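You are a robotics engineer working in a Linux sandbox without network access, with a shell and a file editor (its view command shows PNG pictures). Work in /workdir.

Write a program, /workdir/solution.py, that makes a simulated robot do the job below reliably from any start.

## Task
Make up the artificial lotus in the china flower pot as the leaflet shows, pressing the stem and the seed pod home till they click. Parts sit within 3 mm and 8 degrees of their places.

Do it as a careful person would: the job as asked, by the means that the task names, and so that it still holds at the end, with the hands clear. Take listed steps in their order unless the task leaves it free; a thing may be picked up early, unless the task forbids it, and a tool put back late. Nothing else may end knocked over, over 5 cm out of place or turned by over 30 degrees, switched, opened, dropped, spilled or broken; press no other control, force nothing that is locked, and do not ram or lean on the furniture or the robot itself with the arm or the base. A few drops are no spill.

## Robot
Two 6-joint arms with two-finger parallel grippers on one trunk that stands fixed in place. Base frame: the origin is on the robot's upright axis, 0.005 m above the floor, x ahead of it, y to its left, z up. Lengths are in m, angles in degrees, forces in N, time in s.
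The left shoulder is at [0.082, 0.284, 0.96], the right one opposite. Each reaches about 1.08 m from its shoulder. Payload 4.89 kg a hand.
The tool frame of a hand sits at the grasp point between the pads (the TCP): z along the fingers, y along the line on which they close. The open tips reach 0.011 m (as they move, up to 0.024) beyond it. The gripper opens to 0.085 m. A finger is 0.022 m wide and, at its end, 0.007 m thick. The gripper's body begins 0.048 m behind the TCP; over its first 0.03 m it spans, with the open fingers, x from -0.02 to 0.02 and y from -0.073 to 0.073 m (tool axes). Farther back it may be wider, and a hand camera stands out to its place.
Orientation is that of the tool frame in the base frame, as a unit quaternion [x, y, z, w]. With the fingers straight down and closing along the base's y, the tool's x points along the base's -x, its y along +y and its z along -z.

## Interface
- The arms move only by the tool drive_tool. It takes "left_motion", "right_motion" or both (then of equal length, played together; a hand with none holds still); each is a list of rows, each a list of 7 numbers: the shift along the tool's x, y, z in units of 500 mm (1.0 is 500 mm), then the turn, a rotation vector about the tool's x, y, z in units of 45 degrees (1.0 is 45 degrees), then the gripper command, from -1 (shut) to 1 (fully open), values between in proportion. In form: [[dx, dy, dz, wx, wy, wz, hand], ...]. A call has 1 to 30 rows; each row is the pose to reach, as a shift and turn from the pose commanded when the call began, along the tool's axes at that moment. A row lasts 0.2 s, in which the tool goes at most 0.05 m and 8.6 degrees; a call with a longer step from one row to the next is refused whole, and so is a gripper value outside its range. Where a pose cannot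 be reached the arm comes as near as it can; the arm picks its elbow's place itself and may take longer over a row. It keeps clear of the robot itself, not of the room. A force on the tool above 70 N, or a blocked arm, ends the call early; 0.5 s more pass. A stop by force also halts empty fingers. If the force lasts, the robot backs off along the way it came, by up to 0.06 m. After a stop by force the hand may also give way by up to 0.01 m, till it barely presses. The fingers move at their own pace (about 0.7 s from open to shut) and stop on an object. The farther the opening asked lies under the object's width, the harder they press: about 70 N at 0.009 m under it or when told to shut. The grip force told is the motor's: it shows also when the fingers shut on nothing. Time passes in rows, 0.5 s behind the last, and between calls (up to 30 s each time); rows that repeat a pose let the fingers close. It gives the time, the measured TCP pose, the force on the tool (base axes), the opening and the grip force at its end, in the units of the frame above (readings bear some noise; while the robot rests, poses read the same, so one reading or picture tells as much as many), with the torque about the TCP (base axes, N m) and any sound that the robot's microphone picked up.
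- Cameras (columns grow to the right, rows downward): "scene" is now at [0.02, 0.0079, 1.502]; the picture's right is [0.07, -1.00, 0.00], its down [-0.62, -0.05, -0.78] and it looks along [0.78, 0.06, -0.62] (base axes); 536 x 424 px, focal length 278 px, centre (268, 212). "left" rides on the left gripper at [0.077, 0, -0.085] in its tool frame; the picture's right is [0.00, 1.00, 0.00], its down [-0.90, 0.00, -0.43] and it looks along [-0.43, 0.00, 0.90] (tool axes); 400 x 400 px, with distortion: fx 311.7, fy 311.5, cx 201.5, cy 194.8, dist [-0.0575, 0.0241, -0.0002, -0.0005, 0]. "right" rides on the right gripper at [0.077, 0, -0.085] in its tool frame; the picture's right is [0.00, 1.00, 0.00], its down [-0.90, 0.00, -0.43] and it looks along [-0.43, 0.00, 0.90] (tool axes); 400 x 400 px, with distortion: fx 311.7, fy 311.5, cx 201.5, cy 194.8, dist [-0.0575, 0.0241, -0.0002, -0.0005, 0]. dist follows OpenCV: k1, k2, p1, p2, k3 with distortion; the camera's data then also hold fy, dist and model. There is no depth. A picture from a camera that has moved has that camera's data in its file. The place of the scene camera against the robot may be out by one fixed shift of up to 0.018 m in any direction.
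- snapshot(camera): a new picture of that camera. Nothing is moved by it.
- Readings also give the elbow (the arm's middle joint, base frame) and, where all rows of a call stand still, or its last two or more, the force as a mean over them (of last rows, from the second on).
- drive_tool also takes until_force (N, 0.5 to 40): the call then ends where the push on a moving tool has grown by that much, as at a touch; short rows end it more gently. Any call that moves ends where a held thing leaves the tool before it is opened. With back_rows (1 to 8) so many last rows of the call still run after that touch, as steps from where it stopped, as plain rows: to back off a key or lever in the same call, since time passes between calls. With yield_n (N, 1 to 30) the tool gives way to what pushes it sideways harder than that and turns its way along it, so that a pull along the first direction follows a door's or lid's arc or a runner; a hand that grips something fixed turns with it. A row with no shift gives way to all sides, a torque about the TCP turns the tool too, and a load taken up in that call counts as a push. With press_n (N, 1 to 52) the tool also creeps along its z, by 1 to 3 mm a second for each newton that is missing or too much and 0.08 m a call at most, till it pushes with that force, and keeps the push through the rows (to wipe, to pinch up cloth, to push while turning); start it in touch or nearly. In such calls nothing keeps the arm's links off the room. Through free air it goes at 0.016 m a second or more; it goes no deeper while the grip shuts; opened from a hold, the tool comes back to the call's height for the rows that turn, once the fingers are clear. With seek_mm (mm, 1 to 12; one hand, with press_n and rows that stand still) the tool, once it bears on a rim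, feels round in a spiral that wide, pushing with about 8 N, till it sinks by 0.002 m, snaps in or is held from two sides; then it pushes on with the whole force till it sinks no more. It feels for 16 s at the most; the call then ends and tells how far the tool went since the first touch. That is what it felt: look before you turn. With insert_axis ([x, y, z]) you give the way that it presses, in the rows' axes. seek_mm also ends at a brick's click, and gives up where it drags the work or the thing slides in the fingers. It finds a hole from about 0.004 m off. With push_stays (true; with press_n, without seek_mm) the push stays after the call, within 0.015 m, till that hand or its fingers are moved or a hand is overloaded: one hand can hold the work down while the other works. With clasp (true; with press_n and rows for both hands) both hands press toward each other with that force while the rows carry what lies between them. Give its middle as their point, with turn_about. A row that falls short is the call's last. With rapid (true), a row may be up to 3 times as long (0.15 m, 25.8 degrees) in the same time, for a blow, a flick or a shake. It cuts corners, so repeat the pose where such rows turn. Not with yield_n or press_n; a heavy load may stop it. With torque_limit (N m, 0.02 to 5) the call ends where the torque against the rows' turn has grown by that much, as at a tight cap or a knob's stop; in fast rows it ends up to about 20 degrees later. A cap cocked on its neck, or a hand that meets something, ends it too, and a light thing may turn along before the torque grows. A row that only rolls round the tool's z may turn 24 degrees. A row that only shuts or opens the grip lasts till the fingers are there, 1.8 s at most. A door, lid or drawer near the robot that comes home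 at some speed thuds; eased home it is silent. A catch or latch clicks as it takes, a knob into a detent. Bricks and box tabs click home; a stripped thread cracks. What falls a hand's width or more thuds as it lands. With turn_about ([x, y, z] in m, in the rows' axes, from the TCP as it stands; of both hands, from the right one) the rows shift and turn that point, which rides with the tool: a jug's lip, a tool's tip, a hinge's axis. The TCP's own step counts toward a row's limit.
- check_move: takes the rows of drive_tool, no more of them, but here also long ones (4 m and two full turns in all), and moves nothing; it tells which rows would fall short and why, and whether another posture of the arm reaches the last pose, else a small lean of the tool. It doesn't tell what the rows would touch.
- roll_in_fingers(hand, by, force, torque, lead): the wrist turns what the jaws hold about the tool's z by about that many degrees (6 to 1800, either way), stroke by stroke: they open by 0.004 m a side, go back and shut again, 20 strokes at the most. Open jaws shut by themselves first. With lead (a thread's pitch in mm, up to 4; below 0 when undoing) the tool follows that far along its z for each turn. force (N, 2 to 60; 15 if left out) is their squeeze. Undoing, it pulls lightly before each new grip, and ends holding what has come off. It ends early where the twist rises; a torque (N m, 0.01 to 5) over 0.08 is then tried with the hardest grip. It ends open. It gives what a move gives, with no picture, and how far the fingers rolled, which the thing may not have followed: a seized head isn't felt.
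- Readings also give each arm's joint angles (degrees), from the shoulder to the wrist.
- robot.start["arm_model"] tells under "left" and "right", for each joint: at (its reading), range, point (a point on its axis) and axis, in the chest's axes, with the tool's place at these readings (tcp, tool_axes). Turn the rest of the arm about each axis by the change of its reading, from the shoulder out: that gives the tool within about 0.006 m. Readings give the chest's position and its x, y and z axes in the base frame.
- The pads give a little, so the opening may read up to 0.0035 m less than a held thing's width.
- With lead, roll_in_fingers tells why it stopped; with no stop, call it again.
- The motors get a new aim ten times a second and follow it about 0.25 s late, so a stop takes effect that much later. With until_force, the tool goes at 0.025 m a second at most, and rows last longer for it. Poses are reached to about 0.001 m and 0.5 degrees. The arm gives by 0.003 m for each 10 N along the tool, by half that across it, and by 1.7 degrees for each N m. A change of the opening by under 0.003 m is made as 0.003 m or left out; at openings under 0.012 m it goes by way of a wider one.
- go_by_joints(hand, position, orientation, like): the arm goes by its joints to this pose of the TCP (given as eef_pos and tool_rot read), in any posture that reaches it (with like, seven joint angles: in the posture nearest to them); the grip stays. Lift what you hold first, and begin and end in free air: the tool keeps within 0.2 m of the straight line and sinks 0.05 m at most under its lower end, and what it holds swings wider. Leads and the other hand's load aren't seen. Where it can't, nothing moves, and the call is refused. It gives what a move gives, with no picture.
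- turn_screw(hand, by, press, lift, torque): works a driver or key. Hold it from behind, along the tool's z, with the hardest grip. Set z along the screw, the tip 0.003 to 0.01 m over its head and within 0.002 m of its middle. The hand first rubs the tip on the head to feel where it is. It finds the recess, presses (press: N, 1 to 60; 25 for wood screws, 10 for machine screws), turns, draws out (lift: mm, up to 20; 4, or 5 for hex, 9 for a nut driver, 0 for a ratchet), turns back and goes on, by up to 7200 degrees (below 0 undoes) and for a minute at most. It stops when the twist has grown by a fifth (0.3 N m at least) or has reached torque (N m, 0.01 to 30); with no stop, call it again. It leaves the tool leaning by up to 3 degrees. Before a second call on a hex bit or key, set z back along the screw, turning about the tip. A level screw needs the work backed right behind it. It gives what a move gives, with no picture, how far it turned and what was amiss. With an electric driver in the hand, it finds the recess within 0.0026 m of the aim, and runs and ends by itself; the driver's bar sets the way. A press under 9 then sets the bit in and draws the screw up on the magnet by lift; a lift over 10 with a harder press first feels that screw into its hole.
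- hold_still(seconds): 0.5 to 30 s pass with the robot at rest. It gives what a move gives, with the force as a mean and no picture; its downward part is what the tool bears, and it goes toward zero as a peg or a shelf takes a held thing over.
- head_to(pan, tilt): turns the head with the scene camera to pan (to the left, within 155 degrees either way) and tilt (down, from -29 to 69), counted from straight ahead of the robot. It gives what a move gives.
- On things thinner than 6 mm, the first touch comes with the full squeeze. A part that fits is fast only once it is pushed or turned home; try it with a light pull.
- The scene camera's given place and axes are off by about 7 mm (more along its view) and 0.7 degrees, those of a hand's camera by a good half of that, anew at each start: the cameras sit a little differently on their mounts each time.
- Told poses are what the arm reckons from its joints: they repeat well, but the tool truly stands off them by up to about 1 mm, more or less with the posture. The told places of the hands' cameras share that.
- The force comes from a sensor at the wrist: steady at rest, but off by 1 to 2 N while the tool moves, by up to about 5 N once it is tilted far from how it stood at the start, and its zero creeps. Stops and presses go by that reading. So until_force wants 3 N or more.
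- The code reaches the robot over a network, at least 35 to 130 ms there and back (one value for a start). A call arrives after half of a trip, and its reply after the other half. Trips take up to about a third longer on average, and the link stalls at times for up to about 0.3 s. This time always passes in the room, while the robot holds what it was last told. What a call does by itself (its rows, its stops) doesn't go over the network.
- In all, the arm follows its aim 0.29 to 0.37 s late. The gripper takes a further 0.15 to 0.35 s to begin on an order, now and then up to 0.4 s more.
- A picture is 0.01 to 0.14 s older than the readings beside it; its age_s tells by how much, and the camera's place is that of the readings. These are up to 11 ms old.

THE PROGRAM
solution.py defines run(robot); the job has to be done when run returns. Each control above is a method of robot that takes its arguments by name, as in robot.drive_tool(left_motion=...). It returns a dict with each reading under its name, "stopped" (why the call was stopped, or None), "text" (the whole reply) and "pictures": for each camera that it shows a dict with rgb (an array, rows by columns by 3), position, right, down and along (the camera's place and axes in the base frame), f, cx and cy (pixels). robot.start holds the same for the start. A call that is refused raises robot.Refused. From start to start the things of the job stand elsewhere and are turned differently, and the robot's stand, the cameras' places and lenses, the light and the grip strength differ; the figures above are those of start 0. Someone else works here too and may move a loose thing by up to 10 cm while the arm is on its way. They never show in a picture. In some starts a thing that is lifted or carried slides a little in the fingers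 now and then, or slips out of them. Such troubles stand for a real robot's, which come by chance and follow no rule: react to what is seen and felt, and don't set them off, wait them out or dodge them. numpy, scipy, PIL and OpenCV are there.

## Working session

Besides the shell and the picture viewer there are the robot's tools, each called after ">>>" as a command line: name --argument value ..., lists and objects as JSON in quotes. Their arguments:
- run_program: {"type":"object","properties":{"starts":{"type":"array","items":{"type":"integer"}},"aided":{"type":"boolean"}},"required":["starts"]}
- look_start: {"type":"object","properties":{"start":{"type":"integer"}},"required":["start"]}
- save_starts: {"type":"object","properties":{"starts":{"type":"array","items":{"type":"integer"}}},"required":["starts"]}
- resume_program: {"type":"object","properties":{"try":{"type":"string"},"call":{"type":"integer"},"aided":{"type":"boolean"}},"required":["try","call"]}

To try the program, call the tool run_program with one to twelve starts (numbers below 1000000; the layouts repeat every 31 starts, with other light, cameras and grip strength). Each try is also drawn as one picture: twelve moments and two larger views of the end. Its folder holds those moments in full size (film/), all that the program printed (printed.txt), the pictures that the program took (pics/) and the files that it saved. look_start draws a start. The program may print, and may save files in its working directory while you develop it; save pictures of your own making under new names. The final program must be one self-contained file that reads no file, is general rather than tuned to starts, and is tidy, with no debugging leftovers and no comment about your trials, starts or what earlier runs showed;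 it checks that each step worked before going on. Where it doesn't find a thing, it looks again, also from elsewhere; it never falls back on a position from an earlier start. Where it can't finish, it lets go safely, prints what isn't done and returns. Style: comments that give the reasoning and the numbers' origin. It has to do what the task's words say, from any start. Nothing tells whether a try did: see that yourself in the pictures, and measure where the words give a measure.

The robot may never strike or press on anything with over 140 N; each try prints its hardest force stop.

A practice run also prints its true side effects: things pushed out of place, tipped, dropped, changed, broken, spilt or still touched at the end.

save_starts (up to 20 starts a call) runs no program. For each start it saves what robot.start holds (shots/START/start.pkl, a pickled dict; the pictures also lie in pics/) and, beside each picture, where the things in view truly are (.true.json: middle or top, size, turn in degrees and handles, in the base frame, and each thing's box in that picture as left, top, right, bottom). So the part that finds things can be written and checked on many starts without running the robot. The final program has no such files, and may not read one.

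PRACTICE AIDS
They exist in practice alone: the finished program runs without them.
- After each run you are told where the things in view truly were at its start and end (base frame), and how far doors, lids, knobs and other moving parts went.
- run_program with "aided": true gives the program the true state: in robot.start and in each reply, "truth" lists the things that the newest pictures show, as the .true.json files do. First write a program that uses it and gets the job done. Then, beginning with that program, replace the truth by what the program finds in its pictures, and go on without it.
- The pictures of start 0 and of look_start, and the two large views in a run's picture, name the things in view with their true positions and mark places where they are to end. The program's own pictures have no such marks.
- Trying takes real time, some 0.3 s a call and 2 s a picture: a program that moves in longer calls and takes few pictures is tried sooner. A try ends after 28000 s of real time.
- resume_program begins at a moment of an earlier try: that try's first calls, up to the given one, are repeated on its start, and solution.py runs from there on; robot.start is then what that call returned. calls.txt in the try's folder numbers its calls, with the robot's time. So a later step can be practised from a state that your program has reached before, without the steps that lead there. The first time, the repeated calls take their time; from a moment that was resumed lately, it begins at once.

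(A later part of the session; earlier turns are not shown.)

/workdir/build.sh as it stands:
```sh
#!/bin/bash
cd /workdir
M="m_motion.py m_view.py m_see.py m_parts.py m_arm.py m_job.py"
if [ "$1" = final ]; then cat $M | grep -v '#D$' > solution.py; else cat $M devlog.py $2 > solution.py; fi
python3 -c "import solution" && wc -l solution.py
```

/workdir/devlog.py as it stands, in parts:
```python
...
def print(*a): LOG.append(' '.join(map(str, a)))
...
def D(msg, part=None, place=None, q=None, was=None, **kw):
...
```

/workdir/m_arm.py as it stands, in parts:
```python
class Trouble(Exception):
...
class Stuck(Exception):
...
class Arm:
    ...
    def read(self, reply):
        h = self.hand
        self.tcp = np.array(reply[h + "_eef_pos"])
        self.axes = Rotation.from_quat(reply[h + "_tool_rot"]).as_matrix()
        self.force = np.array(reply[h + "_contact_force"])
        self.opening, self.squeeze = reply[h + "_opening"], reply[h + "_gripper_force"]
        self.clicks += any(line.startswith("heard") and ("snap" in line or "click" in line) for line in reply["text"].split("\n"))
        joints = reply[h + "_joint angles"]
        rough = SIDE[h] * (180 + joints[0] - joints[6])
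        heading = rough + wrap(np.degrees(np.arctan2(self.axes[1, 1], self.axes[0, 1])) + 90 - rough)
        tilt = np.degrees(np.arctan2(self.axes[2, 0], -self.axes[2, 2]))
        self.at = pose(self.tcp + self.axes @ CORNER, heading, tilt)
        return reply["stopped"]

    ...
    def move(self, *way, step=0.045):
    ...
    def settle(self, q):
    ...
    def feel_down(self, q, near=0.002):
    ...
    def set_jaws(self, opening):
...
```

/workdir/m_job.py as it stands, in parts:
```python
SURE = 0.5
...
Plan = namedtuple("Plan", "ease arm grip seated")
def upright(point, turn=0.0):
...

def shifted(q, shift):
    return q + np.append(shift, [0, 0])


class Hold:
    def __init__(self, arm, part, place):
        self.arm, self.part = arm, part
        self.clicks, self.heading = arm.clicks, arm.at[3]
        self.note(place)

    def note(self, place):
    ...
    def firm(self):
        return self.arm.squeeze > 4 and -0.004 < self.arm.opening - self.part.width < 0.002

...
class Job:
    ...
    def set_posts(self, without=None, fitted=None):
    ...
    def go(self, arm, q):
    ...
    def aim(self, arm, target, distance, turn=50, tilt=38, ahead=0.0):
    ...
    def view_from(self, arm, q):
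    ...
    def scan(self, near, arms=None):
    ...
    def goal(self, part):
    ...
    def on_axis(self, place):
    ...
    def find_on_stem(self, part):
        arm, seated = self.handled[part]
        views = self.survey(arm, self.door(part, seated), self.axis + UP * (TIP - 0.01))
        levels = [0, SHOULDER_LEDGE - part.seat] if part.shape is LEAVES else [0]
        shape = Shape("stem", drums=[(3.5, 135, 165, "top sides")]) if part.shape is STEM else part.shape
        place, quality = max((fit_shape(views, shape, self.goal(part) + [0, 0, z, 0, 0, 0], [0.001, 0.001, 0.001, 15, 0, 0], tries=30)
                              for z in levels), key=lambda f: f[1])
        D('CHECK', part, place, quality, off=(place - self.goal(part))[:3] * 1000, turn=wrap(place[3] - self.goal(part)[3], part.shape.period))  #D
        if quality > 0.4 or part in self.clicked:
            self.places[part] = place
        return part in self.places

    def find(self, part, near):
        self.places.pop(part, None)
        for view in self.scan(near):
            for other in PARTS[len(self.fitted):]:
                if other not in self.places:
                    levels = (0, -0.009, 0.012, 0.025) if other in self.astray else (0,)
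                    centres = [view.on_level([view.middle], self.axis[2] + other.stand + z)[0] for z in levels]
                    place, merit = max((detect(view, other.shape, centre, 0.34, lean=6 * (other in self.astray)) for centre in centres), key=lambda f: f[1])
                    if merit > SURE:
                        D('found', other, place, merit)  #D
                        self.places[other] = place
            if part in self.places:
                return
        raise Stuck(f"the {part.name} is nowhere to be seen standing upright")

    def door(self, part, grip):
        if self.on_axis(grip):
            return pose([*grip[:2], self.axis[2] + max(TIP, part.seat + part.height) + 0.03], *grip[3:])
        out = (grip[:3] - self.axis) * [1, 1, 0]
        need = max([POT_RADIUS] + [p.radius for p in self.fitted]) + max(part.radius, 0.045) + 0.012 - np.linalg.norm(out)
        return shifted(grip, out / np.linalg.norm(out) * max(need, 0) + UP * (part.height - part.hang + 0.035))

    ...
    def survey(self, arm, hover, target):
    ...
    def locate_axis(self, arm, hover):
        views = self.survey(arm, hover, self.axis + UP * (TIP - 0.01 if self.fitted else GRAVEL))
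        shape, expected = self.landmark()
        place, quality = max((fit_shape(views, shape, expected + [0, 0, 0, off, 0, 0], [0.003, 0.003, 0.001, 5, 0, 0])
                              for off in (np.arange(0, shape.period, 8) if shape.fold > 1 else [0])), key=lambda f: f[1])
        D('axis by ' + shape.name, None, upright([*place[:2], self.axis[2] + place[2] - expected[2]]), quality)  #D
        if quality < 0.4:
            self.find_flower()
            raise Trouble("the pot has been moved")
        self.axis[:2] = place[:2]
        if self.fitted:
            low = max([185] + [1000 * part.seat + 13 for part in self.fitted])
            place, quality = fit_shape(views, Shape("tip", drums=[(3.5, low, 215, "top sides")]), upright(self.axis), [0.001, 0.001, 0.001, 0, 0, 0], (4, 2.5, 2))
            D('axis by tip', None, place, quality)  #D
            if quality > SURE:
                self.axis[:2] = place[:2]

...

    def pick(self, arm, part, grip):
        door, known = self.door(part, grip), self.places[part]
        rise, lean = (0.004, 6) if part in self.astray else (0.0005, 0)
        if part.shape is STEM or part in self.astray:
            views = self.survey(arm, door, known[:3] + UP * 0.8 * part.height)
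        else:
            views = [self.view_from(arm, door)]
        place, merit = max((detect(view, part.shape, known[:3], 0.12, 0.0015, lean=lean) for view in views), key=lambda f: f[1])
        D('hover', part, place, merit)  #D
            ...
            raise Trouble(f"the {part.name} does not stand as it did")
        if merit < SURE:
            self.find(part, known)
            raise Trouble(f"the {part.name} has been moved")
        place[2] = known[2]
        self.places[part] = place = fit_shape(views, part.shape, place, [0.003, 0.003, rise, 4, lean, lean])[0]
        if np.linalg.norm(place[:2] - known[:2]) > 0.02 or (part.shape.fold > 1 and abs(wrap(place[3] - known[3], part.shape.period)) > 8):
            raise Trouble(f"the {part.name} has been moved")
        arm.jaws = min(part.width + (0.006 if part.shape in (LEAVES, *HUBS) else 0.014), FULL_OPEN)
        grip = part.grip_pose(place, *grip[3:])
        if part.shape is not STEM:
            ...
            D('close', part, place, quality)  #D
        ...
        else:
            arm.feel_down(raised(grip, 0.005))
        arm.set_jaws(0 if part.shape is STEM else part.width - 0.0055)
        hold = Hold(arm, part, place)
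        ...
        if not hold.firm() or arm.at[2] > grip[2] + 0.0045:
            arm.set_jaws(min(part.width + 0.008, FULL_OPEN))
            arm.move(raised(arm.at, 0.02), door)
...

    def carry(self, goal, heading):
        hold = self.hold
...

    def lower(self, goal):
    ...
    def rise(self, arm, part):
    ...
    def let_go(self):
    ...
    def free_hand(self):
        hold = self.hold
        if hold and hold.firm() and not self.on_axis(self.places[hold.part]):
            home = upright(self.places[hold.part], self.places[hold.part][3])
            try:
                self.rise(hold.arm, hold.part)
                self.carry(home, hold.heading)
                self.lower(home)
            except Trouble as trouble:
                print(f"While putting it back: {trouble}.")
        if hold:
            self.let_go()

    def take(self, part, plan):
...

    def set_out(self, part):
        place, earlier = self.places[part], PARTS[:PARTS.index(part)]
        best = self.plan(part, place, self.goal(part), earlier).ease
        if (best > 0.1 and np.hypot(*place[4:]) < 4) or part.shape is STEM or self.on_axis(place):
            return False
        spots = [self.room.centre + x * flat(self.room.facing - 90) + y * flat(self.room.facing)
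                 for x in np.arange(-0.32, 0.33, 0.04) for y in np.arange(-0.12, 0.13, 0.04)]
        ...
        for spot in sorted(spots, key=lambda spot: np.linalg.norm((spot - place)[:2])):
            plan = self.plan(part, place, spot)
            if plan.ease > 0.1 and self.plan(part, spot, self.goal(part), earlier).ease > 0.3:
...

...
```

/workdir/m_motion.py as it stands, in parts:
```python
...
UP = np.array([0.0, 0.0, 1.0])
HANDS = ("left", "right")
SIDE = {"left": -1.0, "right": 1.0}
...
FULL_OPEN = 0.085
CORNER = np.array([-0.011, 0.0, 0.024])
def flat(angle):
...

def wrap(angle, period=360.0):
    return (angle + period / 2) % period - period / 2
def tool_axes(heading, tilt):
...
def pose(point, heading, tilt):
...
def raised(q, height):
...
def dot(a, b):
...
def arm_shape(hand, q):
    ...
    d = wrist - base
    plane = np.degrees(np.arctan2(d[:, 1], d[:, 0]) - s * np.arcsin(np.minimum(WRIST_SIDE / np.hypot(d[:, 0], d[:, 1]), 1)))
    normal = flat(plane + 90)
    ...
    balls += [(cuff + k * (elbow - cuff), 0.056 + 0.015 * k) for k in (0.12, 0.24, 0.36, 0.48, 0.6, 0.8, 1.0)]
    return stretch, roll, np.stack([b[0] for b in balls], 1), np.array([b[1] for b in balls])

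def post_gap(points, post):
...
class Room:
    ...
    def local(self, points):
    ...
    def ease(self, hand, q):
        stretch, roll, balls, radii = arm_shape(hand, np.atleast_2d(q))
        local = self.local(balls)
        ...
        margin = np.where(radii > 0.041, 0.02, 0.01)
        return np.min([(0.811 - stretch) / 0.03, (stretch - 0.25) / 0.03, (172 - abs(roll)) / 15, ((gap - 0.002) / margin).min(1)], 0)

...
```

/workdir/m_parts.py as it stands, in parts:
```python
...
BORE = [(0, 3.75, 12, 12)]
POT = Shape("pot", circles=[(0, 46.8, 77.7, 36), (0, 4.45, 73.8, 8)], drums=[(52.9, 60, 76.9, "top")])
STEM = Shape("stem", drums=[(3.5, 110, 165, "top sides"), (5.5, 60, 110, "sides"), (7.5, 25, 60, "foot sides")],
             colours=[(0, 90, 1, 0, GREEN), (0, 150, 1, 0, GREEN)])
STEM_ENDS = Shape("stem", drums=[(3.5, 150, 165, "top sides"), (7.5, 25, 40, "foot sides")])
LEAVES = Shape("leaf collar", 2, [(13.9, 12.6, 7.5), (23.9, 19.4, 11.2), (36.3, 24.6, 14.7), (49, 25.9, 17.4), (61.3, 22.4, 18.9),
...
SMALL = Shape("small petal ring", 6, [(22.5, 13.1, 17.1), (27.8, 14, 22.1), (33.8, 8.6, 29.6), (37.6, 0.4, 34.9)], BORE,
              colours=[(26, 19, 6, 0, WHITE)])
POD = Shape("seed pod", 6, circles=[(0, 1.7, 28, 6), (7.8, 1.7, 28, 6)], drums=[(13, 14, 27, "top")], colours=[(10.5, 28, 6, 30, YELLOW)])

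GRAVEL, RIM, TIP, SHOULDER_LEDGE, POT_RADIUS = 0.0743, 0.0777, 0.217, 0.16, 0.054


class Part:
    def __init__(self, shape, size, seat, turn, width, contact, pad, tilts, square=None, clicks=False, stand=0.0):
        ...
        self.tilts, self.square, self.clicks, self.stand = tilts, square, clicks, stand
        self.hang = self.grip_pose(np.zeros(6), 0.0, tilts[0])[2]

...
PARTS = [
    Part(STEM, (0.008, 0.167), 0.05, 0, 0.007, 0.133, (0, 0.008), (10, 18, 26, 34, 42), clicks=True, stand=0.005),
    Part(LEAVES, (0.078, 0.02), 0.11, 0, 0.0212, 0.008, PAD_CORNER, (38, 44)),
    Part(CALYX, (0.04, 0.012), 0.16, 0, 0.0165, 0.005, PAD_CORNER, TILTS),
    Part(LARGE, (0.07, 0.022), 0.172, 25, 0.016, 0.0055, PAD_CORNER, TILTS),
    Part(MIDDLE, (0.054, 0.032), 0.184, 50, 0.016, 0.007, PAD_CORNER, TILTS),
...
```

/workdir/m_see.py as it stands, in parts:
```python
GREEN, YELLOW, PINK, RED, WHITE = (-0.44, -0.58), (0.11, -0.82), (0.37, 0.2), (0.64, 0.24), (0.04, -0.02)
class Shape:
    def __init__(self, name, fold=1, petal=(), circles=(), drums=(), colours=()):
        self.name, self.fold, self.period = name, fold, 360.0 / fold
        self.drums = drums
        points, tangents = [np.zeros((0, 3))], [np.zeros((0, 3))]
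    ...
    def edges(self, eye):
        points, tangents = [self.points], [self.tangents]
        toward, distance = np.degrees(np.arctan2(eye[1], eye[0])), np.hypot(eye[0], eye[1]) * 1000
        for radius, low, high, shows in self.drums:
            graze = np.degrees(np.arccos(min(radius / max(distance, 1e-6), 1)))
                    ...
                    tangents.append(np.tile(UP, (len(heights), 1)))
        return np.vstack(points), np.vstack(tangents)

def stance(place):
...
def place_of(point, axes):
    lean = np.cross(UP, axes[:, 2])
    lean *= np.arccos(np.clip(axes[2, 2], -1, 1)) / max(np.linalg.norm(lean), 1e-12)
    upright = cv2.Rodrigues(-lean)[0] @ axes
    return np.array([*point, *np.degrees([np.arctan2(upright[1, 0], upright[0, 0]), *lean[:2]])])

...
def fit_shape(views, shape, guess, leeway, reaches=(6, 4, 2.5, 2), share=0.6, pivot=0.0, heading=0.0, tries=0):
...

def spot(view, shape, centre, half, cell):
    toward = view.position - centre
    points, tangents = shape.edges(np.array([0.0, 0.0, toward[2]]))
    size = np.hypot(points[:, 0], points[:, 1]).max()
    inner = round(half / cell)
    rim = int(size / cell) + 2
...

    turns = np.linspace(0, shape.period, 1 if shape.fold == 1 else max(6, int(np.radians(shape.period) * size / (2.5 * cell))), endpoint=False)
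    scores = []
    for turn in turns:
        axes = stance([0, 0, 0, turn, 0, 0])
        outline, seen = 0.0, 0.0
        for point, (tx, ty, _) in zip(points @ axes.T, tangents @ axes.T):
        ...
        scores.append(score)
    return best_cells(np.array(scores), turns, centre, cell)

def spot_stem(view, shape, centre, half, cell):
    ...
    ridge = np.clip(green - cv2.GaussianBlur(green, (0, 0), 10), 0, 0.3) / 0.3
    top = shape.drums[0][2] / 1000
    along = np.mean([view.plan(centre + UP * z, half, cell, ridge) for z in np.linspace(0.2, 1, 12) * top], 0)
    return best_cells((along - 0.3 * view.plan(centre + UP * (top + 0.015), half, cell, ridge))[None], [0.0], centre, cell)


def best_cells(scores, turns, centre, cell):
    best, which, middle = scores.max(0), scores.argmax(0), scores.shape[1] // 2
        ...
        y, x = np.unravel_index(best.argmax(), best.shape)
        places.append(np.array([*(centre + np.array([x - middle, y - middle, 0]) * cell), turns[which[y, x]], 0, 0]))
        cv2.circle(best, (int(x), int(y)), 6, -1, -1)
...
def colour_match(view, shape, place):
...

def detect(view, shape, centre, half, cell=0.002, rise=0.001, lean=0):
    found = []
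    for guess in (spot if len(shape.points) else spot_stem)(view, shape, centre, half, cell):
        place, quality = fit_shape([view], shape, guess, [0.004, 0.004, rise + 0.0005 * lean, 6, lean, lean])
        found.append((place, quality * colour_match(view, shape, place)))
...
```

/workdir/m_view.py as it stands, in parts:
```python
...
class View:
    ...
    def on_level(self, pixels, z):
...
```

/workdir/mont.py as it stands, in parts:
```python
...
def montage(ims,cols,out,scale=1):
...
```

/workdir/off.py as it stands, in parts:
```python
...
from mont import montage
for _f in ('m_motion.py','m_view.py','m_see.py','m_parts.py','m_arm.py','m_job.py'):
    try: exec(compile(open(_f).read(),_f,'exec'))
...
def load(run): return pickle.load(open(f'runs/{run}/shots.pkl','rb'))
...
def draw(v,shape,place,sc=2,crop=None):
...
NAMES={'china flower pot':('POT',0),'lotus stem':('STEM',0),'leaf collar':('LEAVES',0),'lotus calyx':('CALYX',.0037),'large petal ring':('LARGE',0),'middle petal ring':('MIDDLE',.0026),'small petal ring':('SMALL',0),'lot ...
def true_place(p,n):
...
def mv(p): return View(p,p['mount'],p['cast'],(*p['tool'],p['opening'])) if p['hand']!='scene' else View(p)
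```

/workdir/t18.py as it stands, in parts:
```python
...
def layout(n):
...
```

View /workdir/v/a.png

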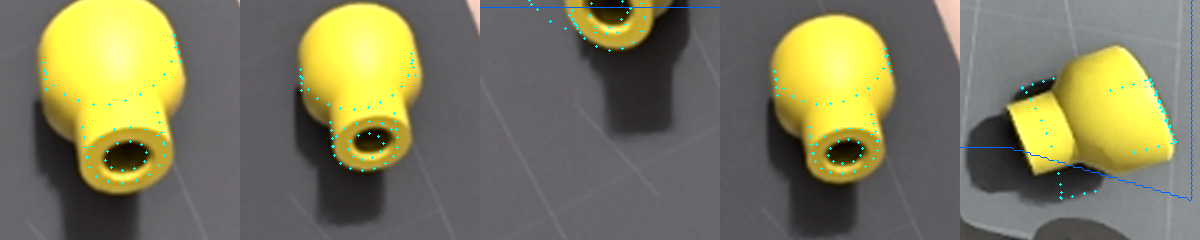

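```bash
cd /workdir && python3 - <<'E'
s=open('m_see.py').read()
s=s.replace("""petal=(), circles=(), drums=(), colours=()):""","""petal=(), circles=(), rims=(), walls=(), colours=()):""")
s=s.replace("self.drums = drums","self.rims, self.walls = rims, walls")
old=s[s.index("        for radius, low, high, shows in self.drums:"):s.index("        return np.vstack(points), np.vstack(tangents)")]
new='''        for radius, z, side in self.rims:
            around = np.arange(-172.5, 180, 15)
            around = toward + around[side * (radius - distance * np.cos(np.radians(around))) * (1000 * eye[2] - z) > 0]
            points.append((radius * flat(around) + z * UP) / 1000)
            tangents.append(flat(around + 90))
        for radius, low, high, flare in self.walls:
            graze = (radius + flare * (1000 * eye[2] - low)) / max(distance, 1e-6)
            if abs(graze) < 0.8:
                for out in flat(toward + np.degrees(np.arccos(graze)) * np.array([-1, 1])):
                    steps = np.arange(1, high - low, 2.5)[:, None]
                    points.append((radius * out + low * UP + steps * (UP + flare * out)) / 1000)
                    tangents.append(np.tile(UP + flare * out, (len(steps), 1)))
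'''
s=s.replace(old,new).replace("shape.drums[0][2]","shape.walls[0][2]")
open('m_see.py','w').write(s)
s=open('m_parts.py').read()
s=s.replace('drums=[(52.9, 60, 76.9, "top")]','rims=[(52.9, 76.9, TOP)]')
s=s.replace('drums=[(3.5, 110, 165, "top sides"), (5.5, 60, 110, "sides"), (7.5, 25, 60, "foot sides")]','rims=[(3.5, 165, TOP), (7.5, 25, FOOT)], walls=[(3.5, 110, 165, 0), (5.5, 60, 110, 0), (7.5, 25, 60, 0)]')
s=s.replace('drums=[(3.5, 150, 165, "top sides"), (7.5, 25, 40, "foot sides")]','rims=STEM.rims, walls=[(3.5, 150, 165, 0), (7.5, 25, 40, 0)]')
s=s.replace('drums=[(13, 14, 27, "top")]','rims=[(13, 27, TOP)]')
s=s.replace("BORE = ","TOP, FOOT = 1, -1\nBORE = ")
open('m_parts.py','w').write(s)
s=open('m_job.py').read()
s=s.replace('drums=[(3.5, 135, 165, "top sides")]','rims=[(3.5, 165, TOP)], walls=[(3.5, 135, 165, 0)]')
s=s.replace('drums=[(3.5, low, 215, "top sides")]','rims=[(3.5, 215, TOP)], walls=[(3.5, low, 215, 0)]')
open('m_job.py','w').write(s)
E
cat > t26.py <<'E'
from off import *
SH=Shape('p',circles=[(0,3.75,0,10)],rims=[(13,27,TOP),(7,0,FOOT),(7,0,TOP)],walls=[(7,0,8,0),(9,10,14,.6),(11.4,14,19,.27),(12.8,19,27,.03)])
ims=[]
for r,idx in (('027_start23',[174,178,183]),('027_start20',[72])):
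    S=load(r)
    for i in idx:
        p=S[i]; v=mv(p); t=p['truth']['lotus seed pod']; c=np.array(t['centre']); z0=p['truth']['china flower pot']['foot_top_z'][0]
        F=[]
        for a in range(0,360,30):
            pl=np.array([0,0,0,0,*(t['tilt']*flat(a+90.))[:2]]); pl[:3]=c-stance(pl)[:,2]*.014
            F.append(fit_shape([v],SH,pl,[.002,.002,.001,15,5,5],tries=30,pivot=.018))
        pl,q=max(F,key=lambda f:f[1]); print(i,(pl[:3]+stance(pl)[:,2]*.014-c)*1000,(pl[2]+stance(pl)[2,2]*.018-z0)*1000,np.hypot(*pl[4:]),np.degrees(np.arctan2(pl[5],pl[4])),q)
        ims.append(draw(v,SH,pl,3,48))
montage(ims,5,'v/a.png')
E
python3 t26.py
```

```text
174 [0.26 0.93 0.47] 16.119096997965876 125.91086863776589 -32.79409263557474 0.5968803257009584
178 [0.48 0.99 0.62] 16.299692864310657 125.39216647063824 -32.005690836923925 0.6629818611187155
183 [0.73 0.97 0.46] 16.128829781620666 125.64078706859424 -32.37336128508172 0.6332958539530014
72 [-0.29  0.39  0.22] 13.450429552321562 72.15428075660984 -58.67088639655244 0.7392691052027226
```

View /workdir/v/a.png

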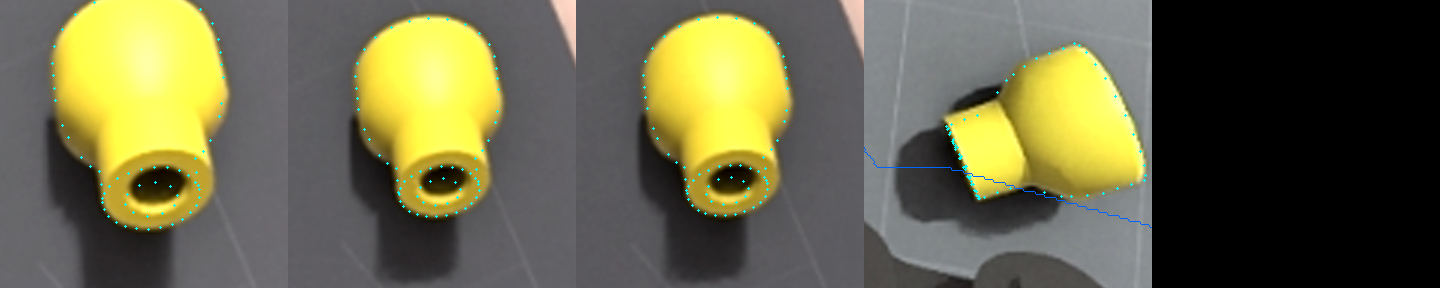

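```bash
cd /workdir && python3 - <<'E'
s=open('m_see.py').read()
s=s.replace('''def spot(view, shape, centre, half, cell):
    toward = view.position - centre
    points, tangents = shape.edges(np.array([0.0, 0.0, toward[2]]))
    size = np.hypot(points[:, 0], points[:, 1]).max()
''','''def spot(view, shape, centre, half, cell, over):
    toward, rest = view.position - centre, stance([0, 0, 0, 0, over, 0])
    points, tangents = shape.edges(UP * toward[2] @ rest)
    size = np.linalg.norm(points @ rest[:2].T, axis=1).max()
''')
s=s.replace('''    turns = np.linspace(0, shape.period, 1 if shape.fold == 1 else max(6, int(np.radians(shape.period) * size / (2.5 * cell))), endpoint=False)
    scores = []
    for turn in turns:
        axes = stance([0, 0, 0, turn, 0, 0])
''','''    period = 360 if over % 180 else shape.period % 360
    turns = np.unique(np.linspace(0, period, max(6, int(np.radians(period) * size / (2.5 * cell))), endpoint=False))
    stances, scores = [stance([0, 0, 0, turn, 0, 0]) @ rest for turn in turns], []
    for axes in stances:
''')
s=s.replace("best_cells(np.array(scores), turns, centre, cell)","best_cells(np.array(scores), stances, centre, cell)")
s=s.replace("[None], [0.0], centre, cell)","[None], [np.eye(3)], centre, cell)")
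s=s.replace("def best_cells(scores, turns,","def best_cells(scores, stances,")
s=s.replace("places.append(np.array([*(centre + np.array([x - middle, y - middle, 0]) * cell), turns[which[y, x]], 0, 0]))","places.append(place_of(centre + np.array([x - middle, y - middle, 0]) * cell, stances[which[y, x]]))")
s=s.replace('''rise=0.001, lean=0):
    found = []
    for guess in (spot if len(shape.points) else spot_stem)(view, shape, centre, half, cell):
''','''rise=0.001, lean=0, over=0):
    found = []
    for guess in spot(view, shape, centre, half, cell, over) if len(shape.points) or over else spot_stem(view, shape, centre, half, cell):
''')
s=s.replace('''    lean = np.cross(UP, axes[:, 2])
    lean *= np.arccos(np.clip(axes[2, 2], -1, 1)) / max(np.linalg.norm(lean), 1e-12)
''','''    lean = np.arccos(np.clip(axes[2, 2], -1, 1)) * flat(bearing(axes[:, 2]) + 90)
''')
s=s.replace("*np.degrees([np.arctan2(upright[1, 0], upright[0, 0]), *lean[:2]])]","bearing(upright[:, 0]), *np.degrees(lean[:2])]")
s=s.replace("np.degrees(np.arctan2(eye[1], eye[0]))","bearing(eye)")
open('m_see.py','w').write(s)
s=open('m_motion.py').read()
s=s.replace('''def wrap(''','''def bearing(vector):
    return np.degrees(np.arctan2(vector[..., 1], vector[..., 0]))


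def wrap(''',1)
s=s.replace("np.degrees(np.arctan2(d[:, 1], d[:, 0]) - s * np.arcsin(","bearing(d) - s * np.degrees(np.arcsin(")
s=s.replace("    return stretch, roll, np.stack","    return stretch, roll, abs(dot(z, normal)), np.stack").replace("stretch, roll, balls, radii = ","stretch, roll, straight, balls, radii = ")
s=s.replace("(172 - abs(roll)) / 15, ((gap","(172 - abs(roll)) / 15, (0.96 - straight) / 0.05,\n                       ((gap")
open('m_motion.py','w').write(s)
s=open('m_arm.py').read()
s=s.replace("np.degrees(np.arctan2(self.axes[1, 1], self.axes[0, 1]))","bearing(self.axes[:, 1])")
open('m_arm.py','w').write(s)
s=open('m_parts.py').read()
s=s.replace('''
GRAVEL, RIM''','''POD_SIDE = Shape("seed pod", rims=[(13, 27, TOP), (7, 0, FOOT), (7, 0, TOP)], colours=[(0, 14, 1, 0, YELLOW)],
                 walls=[(7, 0, 8, 0), (9, 10, 14, 0.6), (11.4, 14, 19, 0.27), (12.8, 19, 27, 0.03)])

GRAVEL, RIM''')
s=s.replace('''class Part:''','''Fall = namedtuple("Fall", "shape rests width contact pad")
FALLS = {STEM: Fall(STEM, {92: 0.0095}, 0.007, 0.133, (0.008, 0, 0.02)),
         POD: Fall(POD_SIDE, {73: 0.008, 130: 0.0276, 180: 0.028}, 0.026, 0.021, (0, 0, 0.019))}


class Part:''')
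s=s.replace('''        self.hang =''','''        self.fall = FALLS.get(shape, Fall(shape, {180: self.height}, 0.016 if shape is SMALL else width, 0.004, (0.0105, 0, 0.024)))
        self.hang =''')
open('m_parts.py','w').write(s)

s=open('m_job.py').read()
old=s[s.index("    def find(self, part, near):"):s.index("    def door(")]
new='''    def search(self, part, views, near, half, cell):
        rests, lean = [(part.shape, 0, part.stand)], 0
        if part in self.astray:
            rests, lean = rests + [(part.shape, 0, 0.015)] + [(part.fall.shape, *rest) for rest in part.fall.rests.items()], 6
        found = []
        for shape, over, level in rests:
            centre = np.append(near[:2], self.axis[2] + level)
            place, merit = max((detect(view, shape, centre, half, cell, lean=lean, over=over) for view in views), key=lambda f: f[1])
            if len(views) > 1:
                place, quality = fit_shape(views, shape, place, [0.003, 0.003, 0.0005 * (1 + lean), 4, lean, lean], (10, 6, 4, 2.5, 2))
                merit = quality * max(colour_match(view, shape, place) for view in views)
            found.append((place, merit - 0.03 * (over > 0)))
        if lean: D('rests', q0=np.array([f[1] * 10 for f in found]))  #D
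        return max(found, key=lambda f: f[1])

    def find(self, part, near):
        self.places.pop(part, None)
        for view in self.scan(near):
            for other in PARTS[len(self.fitted):]:
                if other not in self.places:
                    place, merit = self.search(other, [view], view.on_level([view.middle], self.axis[2])[0], 0.34, 0.002)
                    if merit > SURE:
                        D('found', other, place, merit)  #D
                        self.places[other] = place
            if part in self.places:
                return
        raise Stuck(f"the {part.name} is nowhere to be seen")

'''
s=s.replace(old,new)
open('m_job.py','w').write(s)
E
cat > t27.py <<'E'
from off import *
import time,off
off.D=lambda *a,**k: print(k['q0'],end=' ')
class J(Job):
    def __init__(s): pass
for r,idx,k in eval(sys.argv[1]):
    S=load(r); p=S[idx[0]]; part=PARTS[k]; t=p['truth'][list(NAMES)[k+1]]; j=J(); j.astray={part}; j.axis=true_place(p,'china flower pot')[:3]
    V=[mv(S[i]) for i in idx]; t0=time.time(); c=np.array(t['centre'])
    pl,q=j.search(part,V,c+.005,.12,.0015) if len(V)>1 else j.search(part,V,V[0].on_level([V[0].middle],j.axis[2])[0],.34,.002)
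    print(r[4:],idx,part.name[:5],'t',t['tilt'],f'q{q:.2f} lean {np.hypot(*pl[4:]):.0f} D{np.linalg.norm(V[0].position-c):.2f}',(pl[:3]+stance(pl)[:,2]*part.height/2-c)*1000,f'{time.time()-t0:.0f}s')
E
python3 -c "
from off import *
S=load('027_start23'); print([(i,S[i]['name'][10:]) for i in range(181,192)])"
python3 t27.py "[('027_start0',[90],3),('027_start0',[95,96,97],3),('027_start20',[67],2),('027_start20',[72,73,74],2),('027_start23',[181,182,183],6),('027_start23',[184],6),('027_start23',[185],6),('027_start23',[186],6),('027_start20',[67],6),('026_start20',[56],0),('026_start20',[24],0),('026_start0',[71],0),('026_start0',[48,49,50],2)]"
```

```text
[(181, 'e'), (182, 'k'), (183, 'survey'), (184, 'scan'), (185, 'scan'), (186, 'scan'), (187, 'scan'), (188, 'scan'), (189, 'scan'), (190, 'scan'), (191, 'scan')]
[6.82 5.06 8.5 ] start0 [90] large t 176 q0.85 lean 176 D0.39 [-0.21  0.1   1.41] 1s
[2.93 1.52 7.98] start0 [95, 96, 97] large t 176 q0.80 lean 176 D0.21 [-0.32 -0.4   1.39] 2s
[9.32 9.23 8.57] start20 [67] calyx t 180 q0.93 lean 1 D0.40 [-2.91  2.1  -0.24] 1s
[7.97 7.97 8.65] start20 [72, 73, 74] calyx t 180 q0.86 lean 180 D0.21 [-3.08  1.98  0.16] 1s
[2.1  1.32 3.75 4.19 4.16] start23 [181, 182, 183] seed  t 130 q0.42 lean 120 D0.97 [-6.24  2.63 -0.08] 2s
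[2.77 2.76 3.62 6.78 4.6 ] start23 [184] seed  t 130 q0.68 lean 123 D0.41 [-0.09  1.49  0.4 ] 1s
[1.85 1.48 6.45 8.07 4.78] start23 [185] seed  t 130 q0.81 lean 131 D0.38 [-0.57 -0.54  4.59] 1s
[0.55 0.63 3.79 3.06 0.9 ] start23 [186] seed  t 130 q0.38 lean 70 D0.49 [-30.01 294.53  -5.63] 1s
[2.85 2.13 7.01 7.   2.76] start20 [67] seed  t 73 q0.70 lean 69 D0.38 [-0.08 -0.12  2.47] 1s
[1.32 1.04 3.55] start20 [56] stem t 92 q0.35 lean 82 D0.42 [30.53  9.63 19.56] 4s
[3.84 2.32 9.32] start20 [24] stem t 92 q0.93 lean 93 D0.20 [-0.43 -0.34  0.2 ] 4s
[6.67 4.93 8.1 ] start0 [71] stem t 101 q0.81 lean 99 D0.39 [ -2.08  -8.98 -17.63] 4s
[9.85 9.85 7.42] start0 [48, 49, 50] calyx t 0 q0.99 lean 0 D0.21 [1.04 3.13 0.2 ] 2s
```

```bash
cd /workdir && python3 - <<'E'
s=open('m_job.py').read()
s=s.replace("found.append((place, merit - 0.03 * (over > 0)))","found.append((place, merit))")
old=s[s.index("    def pick(self"):s.index("        arm.jaws = min(part.width + (0.006")]
new='''    def inspect(self, arm, part, hover):
        known = self.places[part]
        if part.shape is STEM or part in self.astray:
            views = self.survey(arm, hover, along(known, 0.8 * part.height))
        else:
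            views = [self.view_from(arm, hover)]
        place, merit = self.search(part, views, known, 0.12, 0.0015)
        D('hover', part, place, merit)  #D
        if merit < (SURE if part in self.astray else 0.65):
            self.astray.add(part)
            self.find(part, known)
            raise Trouble(f"the {part.name} has been moved")
        self.places[part] = place
        turned = part.shape.fold > 1 and not overturned(place) and abs(wrap(place[3] - known[3], part.shape.period)) > 8
        if turned or np.linalg.norm(along(place, 0.04) - along(known, 0.04)) > 0.02:
            raise Trouble(f"the {part.name} has been moved")
        return place

    def pick(self, arm, part, grip):
        door = self.door(part, grip)
        place = self.inspect(arm, part, door)
'''
s=s.replace(old,new)
old=s[s.index("        arm.set_jaws(0 if part.shape is STEM"):s.index("    def carry(")]
new='''        self.grasp(arm, part, place, part.width, grip)

    def grasp(self, arm, part, place, width, grip):
        wide = arm.jaws
        arm.set_jaws(0 if part.shape is STEM else width - 0.0055)
        hold = Hold(arm, part, place, width)
        D('grip', part, place, 0, o=arm.opening * 1000, sq=arm.squeeze, off=(arm.at - grip)[:3] * 1000)  #D
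        if not hold.firm() or arm.at[2] > grip[2] + 0.0045:
            arm.set_jaws(min(max(wide, width + 0.008), FULL_OPEN))
            arm.move(raised(arm.at, 0.04), step=0.012)
            self.astray.add(part)
            raise Trouble(f"the jaws missed the {part.name}")
        self.hold, self.places[part] = hold, place

'''
new=new.replace("        wide = arm.jaws\n","").replace("max(wide, width + 0.008)","width + 0.008")
s=s.replace(old,new)
s=s.replace('''    def __init__(self, arm, part, place):
        self.arm, self.part = arm, part
        self.clicks, self.heading = arm.clicks, arm.at[3]
        self.note(place)
''','''    def __init__(self, arm, part, place, width):
        self.arm, self.part, self.width = arm, part, width
        self.clicks, self.heading = arm.clicks, arm.at[3]
        self.note(place)
        self.point[1] = 0
''')
s=s.replace("self.arm.opening - self.part.width","self.arm.opening - self.width")
s=s.replace('''def shifted(''','''def along(place, height):
    return place[:3] + height * stance(place)[:, 2]


def overturned(place):
    return np.hypot(*place[4:]) > 45


def shifted(''',1)
old=s[s.index("        spots = [self.room.centre + x"):s.index("            plan = self.plan(part, place, spot)")]
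s=s.replace(old,'''        for spot in (upright(spot, place[3]) for spot in self.free_spots(part, 0.03)):
''')
s=s.replace('''    def set_out(self''','''    def free_spots(self, part, gap):
        spots = [self.room.centre + x * flat(self.room.facing - 90) + y * flat(self.room.facing)
                 for x in np.arange(-0.32, 0.33, 0.04) for y in np.arange(-0.12, 0.13, 0.04)]
        self.set_posts(part)
        spots = [spot for spot in spots if min(post_gap(spot, post) for post in self.room.posts) > part.radius + gap]
        return sorted(spots, key=lambda spot: np.linalg.norm((spot - self.places[part][:3])[:2]))

    def turn_over(self, part):
        fall, place = part.fall, self.places[part]
        spots = np.array([spot for spot in self.free_spots(part, 0.04) if abs(self.room.local(spot)[1]) < 0.1] or [place[:3]])
        ends = [self.axis + UP * (part.seat + fall.contact)] if part.shape is STEM else spots + UP * 0.02

        def padded(point, heading, tilt):
            return pose(point + tool_axes(heading, tilt) @ (CORNER - fall.pad), heading, tilt)

        def ease(arm, poses):
            return np.min([self.room.ease(arm.hand, raised(np.array(poses), z)) for z in (0, 0.07)], 0).clip(max=0.5)

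        options, lean = [], np.hypot(*place[4:])
        for arm in self.arms:
            headings = self.room.facing + SIDE[arm.hand] * np.arange(-30, 330, 10.0)
            for tilt in (-40.0, -28.0, -16.0, 0.0):
                grips = [padded(along(place, fall.contact), heading, tilt) for heading in headings
                         if lean > 155 or abs(wrap(heading - bearing(stance(place)[:, 2]))) <= 5]
                downs = [padded(end, heading, min(tilt + lean, 76.0)) for end in ends for heading in headings]
                first, last = ease(arm, grips), ease(arm, downs)
                gaps = abs(np.array(grips)[:, None] - downs) @ [0.2, 0.2, 0, 0.001, 0]
                merit = np.minimum(first[:, None], last) - gaps - 0.02 * min(max(tilt + lean - 76, 0), tilt + 40, 15)
                i, j = np.unravel_index(merit.argmax(), merit.shape)
                options.append((merit[i, j], Plan(min(first[i], last[j]), arm, grips[i], downs[j])))
        plan = max(options, key=lambda option: option[0])[1]
        arm, (heading, tilt) = plan.arm, plan.grip[3:]
        D('turn over ' + part.name, hand=arm.hand, ease=plan.ease, grip=plan.grip[3:], down=plan.seated[3:], to=self.room.local(plan.seated[:3]) * 100)  #D
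        hover = self.aim(arm, along(place, 0.8 * part.height), 0.19)
        if plan.ease < -0.15 or hover is None:
            raise Stuck(f"the {part.name} lies overturned out of reach")
        place = self.inspect(arm, part, hover)
        grip = padded(along(place, fall.contact), heading + (lean <= 155) * wrap(bearing(stance(place)[:, 2]) - heading), tilt)
        grip[2] = max(grip[2], self.axis[2])
        arm.jaws = fall.width + (0.012 if part.clicks else 0.004)
        self.go(arm, raised(grip, 0.05))
        arm.settle(raised(grip, 0.012))
        arm.feel_down(raised(grip, 0.004))
        self.grasp(arm, part, place, fall.width, grip)
        arm.move(raised(arm.at, part.radius + 0.04), step=0.008)
        if part.shape is STEM:
            self.carry(self.goal(part), plan.seated[3])
            if not self.lower(self.goal(part)):
                raise Trouble("the stem will not go in")
            self.let_go()
            return
        self.go(arm, raised(plan.seated, part.radius + 0.04))
        arm.move(raised(plan.seated, part.radius - 0.005), step=0.008)
        arm.feel_down(plan.seated, part.radius)
        self.hold = None
        del self.places[part]
        arm.set_jaws(fall.width + 0.008)
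        arm.move(shifted(arm.at, (0.01 + part.radius) * (UP / 4 - flat(arm.at[3])) - 0.02 * flat(arm.at[3])), step=0.006)

    def set_out(self''')
s=s.replace('''        place, earlier = self.places[part], PARTS[:PARTS.index(part)]
''','''        place, earlier = self.places[part], PARTS[:PARTS.index(part)]
        if overturned(place):
            self.turn_over(part)
            return True
''')
s=s.replace("if hold and hold.firm() and not self.on_axis(self.places[hold.part]):\n            home = upright(self.places[hold.part], self.places[hold.part][3])\n            try:\n                self.rise(hold.arm, hold.part)\n                self.carry(home, hold.heading)\n                self.lower(home)\n",
"""if hold and hold.firm() and not self.on_axis(self.places[hold.part]):
            home = self.places[hold.part]
            try:
                self.rise(hold.arm, hold.part)
                if overturned(home):
                    self.go(hold.arm, raised(hold.taken, 0.04))
                    hold.arm.feel_down(hold.taken)
                else:
                    self.carry(home, hold.taken[3])
                    self.lower(home)
""")
s=s.replace("self.clicks, self.heading = arm.clicks, arm.at[3]","self.clicks, self.taken = arm.clicks, arm.at")
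open('m_job.py','w').write(s)
E
cat > ex11.py <<'E'
# overturn parts on purpose before the work, then only set them out again
def _prep(s, part):
    if part.shape in WHICH and part not in DONE:
        DONE.add(part)
        plan = s.plan(part, s.places[part], s.goal(part)); arm = plan.arm
        s.take(part, plan)
        spot = [p for p in s.free_spots(part, .05) if abs(s.room.local(p)[1]) < .06][0]
        if part.shape is POD:
            s.go(arm, pose(spot + UP * .03, arm.at[3], 55))
        elif part.shape is STEM:
            s.go(arm, pose(spot + UP * .125, arm.at[3], arm.at[4] + 12))
        s.let_go()
    r = _prep0(s, part)
    return r and not (part.shape is STEM and s.working and s.on_axis(s.working.at))
_prep0 = Job.prepare; Job.prepare = _prep; DONE = set()
WHICH = (POD,)
E
./build.sh dev ex10.py
```

```text
1379 solution.py
```

>>> run_program --starts '[20]' --aided true

```text
start 20: the program ran to its end; ended at 318 s after 212 calls; force stops 0; side effects: none; picture: runs/028_start20/film.png
truly, at the start (base frame, m): china flower pot middle [0.794, 0.104, 0.777], turned -90.0 degrees; leaf collar middle [0.738, 0.374, 0.75], turned -82.0 degrees; lotus calyx middle [0.899, 0.211, 0.746], turned -90.0 degrees; large petal ring middle [0.871, -0.237, 0.751], turned -19.0 degrees; middle petal ring middle [0.74, -0.049, 0.756], turned -90.0 degrees; small petal ring middle [0.905, -0.006, 0.757], turned -90.0 degrees; lotus stem middle [0.883, 0.324, 0.828], turned -90.0 degrees; lotus seed pod middle [0.734, 0.234, 0.754], turned -90.0 degrees
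truly, at the end (base frame, m): china flower pot middle [0.795, 0.104, 0.777], turned -90.0 degrees; leaf collar middle [0.795, 0.104, 0.86], turned -87.0 degrees; lotus calyx middle [0.907, 0.161, 0.746], turned 9.0 degrees; large petal ring middle [0.871, -0.237, 0.751], turned -19.0 degrees; middle petal ring middle [0.74, -0.049, 0.756], turned -90.0 degrees; small petal ring middle [0.905, -0.006, 0.757], turned -90.0 degrees; lotus stem middle [0.795, 0.104, 0.874], turned -90.0 degrees
END stem:0.0/0 leaf :0.0/3 calyx:201.3/27 large:389.4/1 middl:243.9/1 small:250.2/-15 seed :252.0/-2 NOTES ['heard: thud', '109 test drop leaf  [-8 -4 25]', 'moved leaf collar 0.206 @38', 'heard: thud', '188 test drop calyx [-7  5 25]', 'moved lotus calyx 0.051 @61', '211 the calyx has been moved', '211 the calyx lies overturned out of reach']
```

```bash
cd /workdir && tail -n 6 runs/028_start20/log.txt | cut -c1-150; cat > t28.py <<'E'
from t18 import *
job=layout(20); job.fitted=PARTS[:2]
for p in PARTS[:3]: del job.places[p]
job.set_posts()
for x,y,z,tilts in ((-.057,.093,.008,(-40,-16,0,20,38)),(-.2,-.04,.008,(-40,-30)),(-.2,-.04,.02,(76,70)),(.0,-.1,.02,(76,70)),(.3,-.08,.02,(76,70))):
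  P=job.room.centre+x*flat(job.room.facing-90)+y*flat(job.room.facing)+UP*z
  for h in HANDS:
    for t in tilts:
      q=np.array([pose(P+tool_axes(hd,np.float64(t))@(CORNER-[.0105,0,.024]),hd,t) for hd in job.room.facing+SIDE[h]*np.arange(-30,330,15.)])
      e=job.room.ease(h,q); print(x,y,h[0],t,''.join('#' if v>.5 else '+' if v>0 else '-' if v>-.5 else '.' for v in e),round(e.max(),2))
E
python3 t28.py
```

```text
211/72 rests    q0=[8.0 8.0 9.0]
211/72 hover calyx [-0.1 -0.2 12.8 31.5 21.4 -178.7] t180 q0.90 
Trying again: the calyx has been moved.
211/72 turn over calyx    hand=left ease=-3.00 grip=[-69.7 -40.0] down=[-49.7 76.0] to=[-32.4 -0.3 -0.1]
Stopped: the calyx lies overturned out of reach. Not fitted: calyx, large petal ring, middle petal ring, small petal ring, seed pod.
END stem:0.0/0 leaf :0.0/3 calyx:201.3/27 large:389.4/1 middl:243.9/1 small:250.2/-15 seed :252.0/-2
-0.057 0.093 l -40 ...................-##.. 1.67
-0.057 0.093 l -16 .....................+#- 0.53
-0.057 0.093 l 0 ........................ -0.65
-0.057 0.093 l 20 ........#+-............. 0.75
-0.057 0.093 l 38 .......###.............. 2.33
-0.057 0.093 r -40 ........................ -2.74
-0.057 0.093 r -16 ........................ -2.72
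-0.057 0.093 r 0 ........................ -3.28
-0.057 0.093 r 20 ........................ -2.9
-0.057 0.093 r 38 ........................ -2.26
-0.2 -0.04 l -40 ..-+##....+############# 1.68
-0.2 -0.04 l -30 ..-+##-...############## 3.71
-0.2 -0.04 r -40 ..............-+---..... 0.35
-0.2 -0.04 r -30 ...............-+++..... 0.24
-0.2 -0.04 l 76 ..........-............. -0.22
-0.2 -0.04 l 70 ......--..#............. 0.64
-0.2 -0.04 r 76 ........................ -3.65
-0.2 -0.04 r 70 ........................ -3.03
0.0 -0.1 l 76 ........................ -2.19
0.0 -0.1 l 70 ........................ -0.85
0.0 -0.1 r 76 .......................- -0.22
0.0 -0.1 r 70 ......................-+ 0.42
0.3 -0.08 l 76 ........................ -1.04
0.3 -0.08 l 70 ........................ -0.8
0.3 -0.08 r 76 .......--............... -0.22
0.3 -0.08 r 70 .......+#............... 0.53
```

```bash
cd /workdir && python3 - <<'E'
s=open('m_job.py').read()
s=s.replace("""        options, lean = [], np.hypot(*place[4:])
""","""        options, lean = [], np.hypot(*place[4:])
        swing, flattest = (lean, 110) if part.shape is STEM else (lean - 77 * (lean > 105), 64)
""")
s=s.replace("min(tilt + lean, 76.0)","np.minimum(tilt + swing, flattest)").replace("- 0.02 * min(max(tilt + lean - 76, 0), tilt + 40, 15)","- 0.4 * (tilt + swing > flattest)")
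s=s.replace("for tilt in (-40.0, -28.0, -16.0, 0.0):","for tilt in np.arange(-40, 30 if part.shape is POD else 0, 12.0):")
open('m_job.py','w').write(s)
E
./build.sh dev ex10.py
```

```text
1380 solution.py
```

>>> run_program --starts '[20]' --aided true

```text
start 20: the program ran to its end; ended at 1085 s after 715 calls; force stops 0; side effects: none; picture: runs/029_start20/film.png
truly, at the start (base frame, m): china flower pot middle [0.794, 0.104, 0.777], turned -90.0 degrees; leaf collar middle [0.738, 0.374, 0.75], turned -82.0 degrees; lotus calyx middle [0.899, 0.211, 0.746], turned -90.0 degrees; large petal ring middle [0.871, -0.237, 0.751], turned -19.0 degrees; middle petal ring middle [0.74, -0.049, 0.756], turned -90.0 degrees; small petal ring middle [0.905, -0.006, 0.757], turned -90.0 degrees; lotus stem middle [0.883, 0.324, 0.828], turned -90.0 degrees; lotus seed pod middle [0.734, 0.234, 0.754], turned -90.0 degrees
truly, at the end (base frame, m): china flower pot middle [0.794, 0.104, 0.777], turned -90.0 degrees; leaf collar middle [0.795, 0.104, 0.86], turned -89.0 degrees; large petal ring middle [0.795, 0.103, 0.923], turned -19.0 degrees; middle petal ring middle [0.795, 0.101, 0.94], turned -91.0 degrees; small petal ring middle [0.794, 0.104, 0.953], turned -75.0 degrees; lotus stem middle [0.794, 0.104, 0.874], turned -90.0 degrees; lotus seed pod middle [0.716, 0.229, 0.752], turned -80.0 degrees
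END stem:0.0/0 leaf :1.0/1 calyx:1.3/-1 large:1.4/1 middl:1.1/0 small:0.0/0 seed :261.5/10 NOTES ['heard: thud', '107 test drop leaf  [-13  -5  25]', 'moved leaf collar 0.138 @38', '142 the jaws missed the leaf collar', '166 the jaws missed the leaf collar', 'moved lotus seed pod 0.018 @58', 'heard: thud', '232 test drop calyx [-11   9  13]', 'heard: thud', '308 test drop large [17  2 25]', '408 the middle petal ring has been moved', '426 test drop middl [15 -7  6]', 'heard: thud', '530 test drop small [11  9 26]', '572 the arm was blocked; the commanded pose ', '576 the arm was blocked (forearm on somethin', '642 the seed pod has been moved', '650 the seed pod has been moved', '658 the seed pod has been moved', '666 the seed pod has been moved', '674 the seed pod has been moved', '682 the seed pod has been moved', '690 the seed pod has been moved', '698 the seed pod has been moved', '706 the seed pod has been moved', '714 the seed pod has been moved', '714 the seed pod could not be fitted']
```

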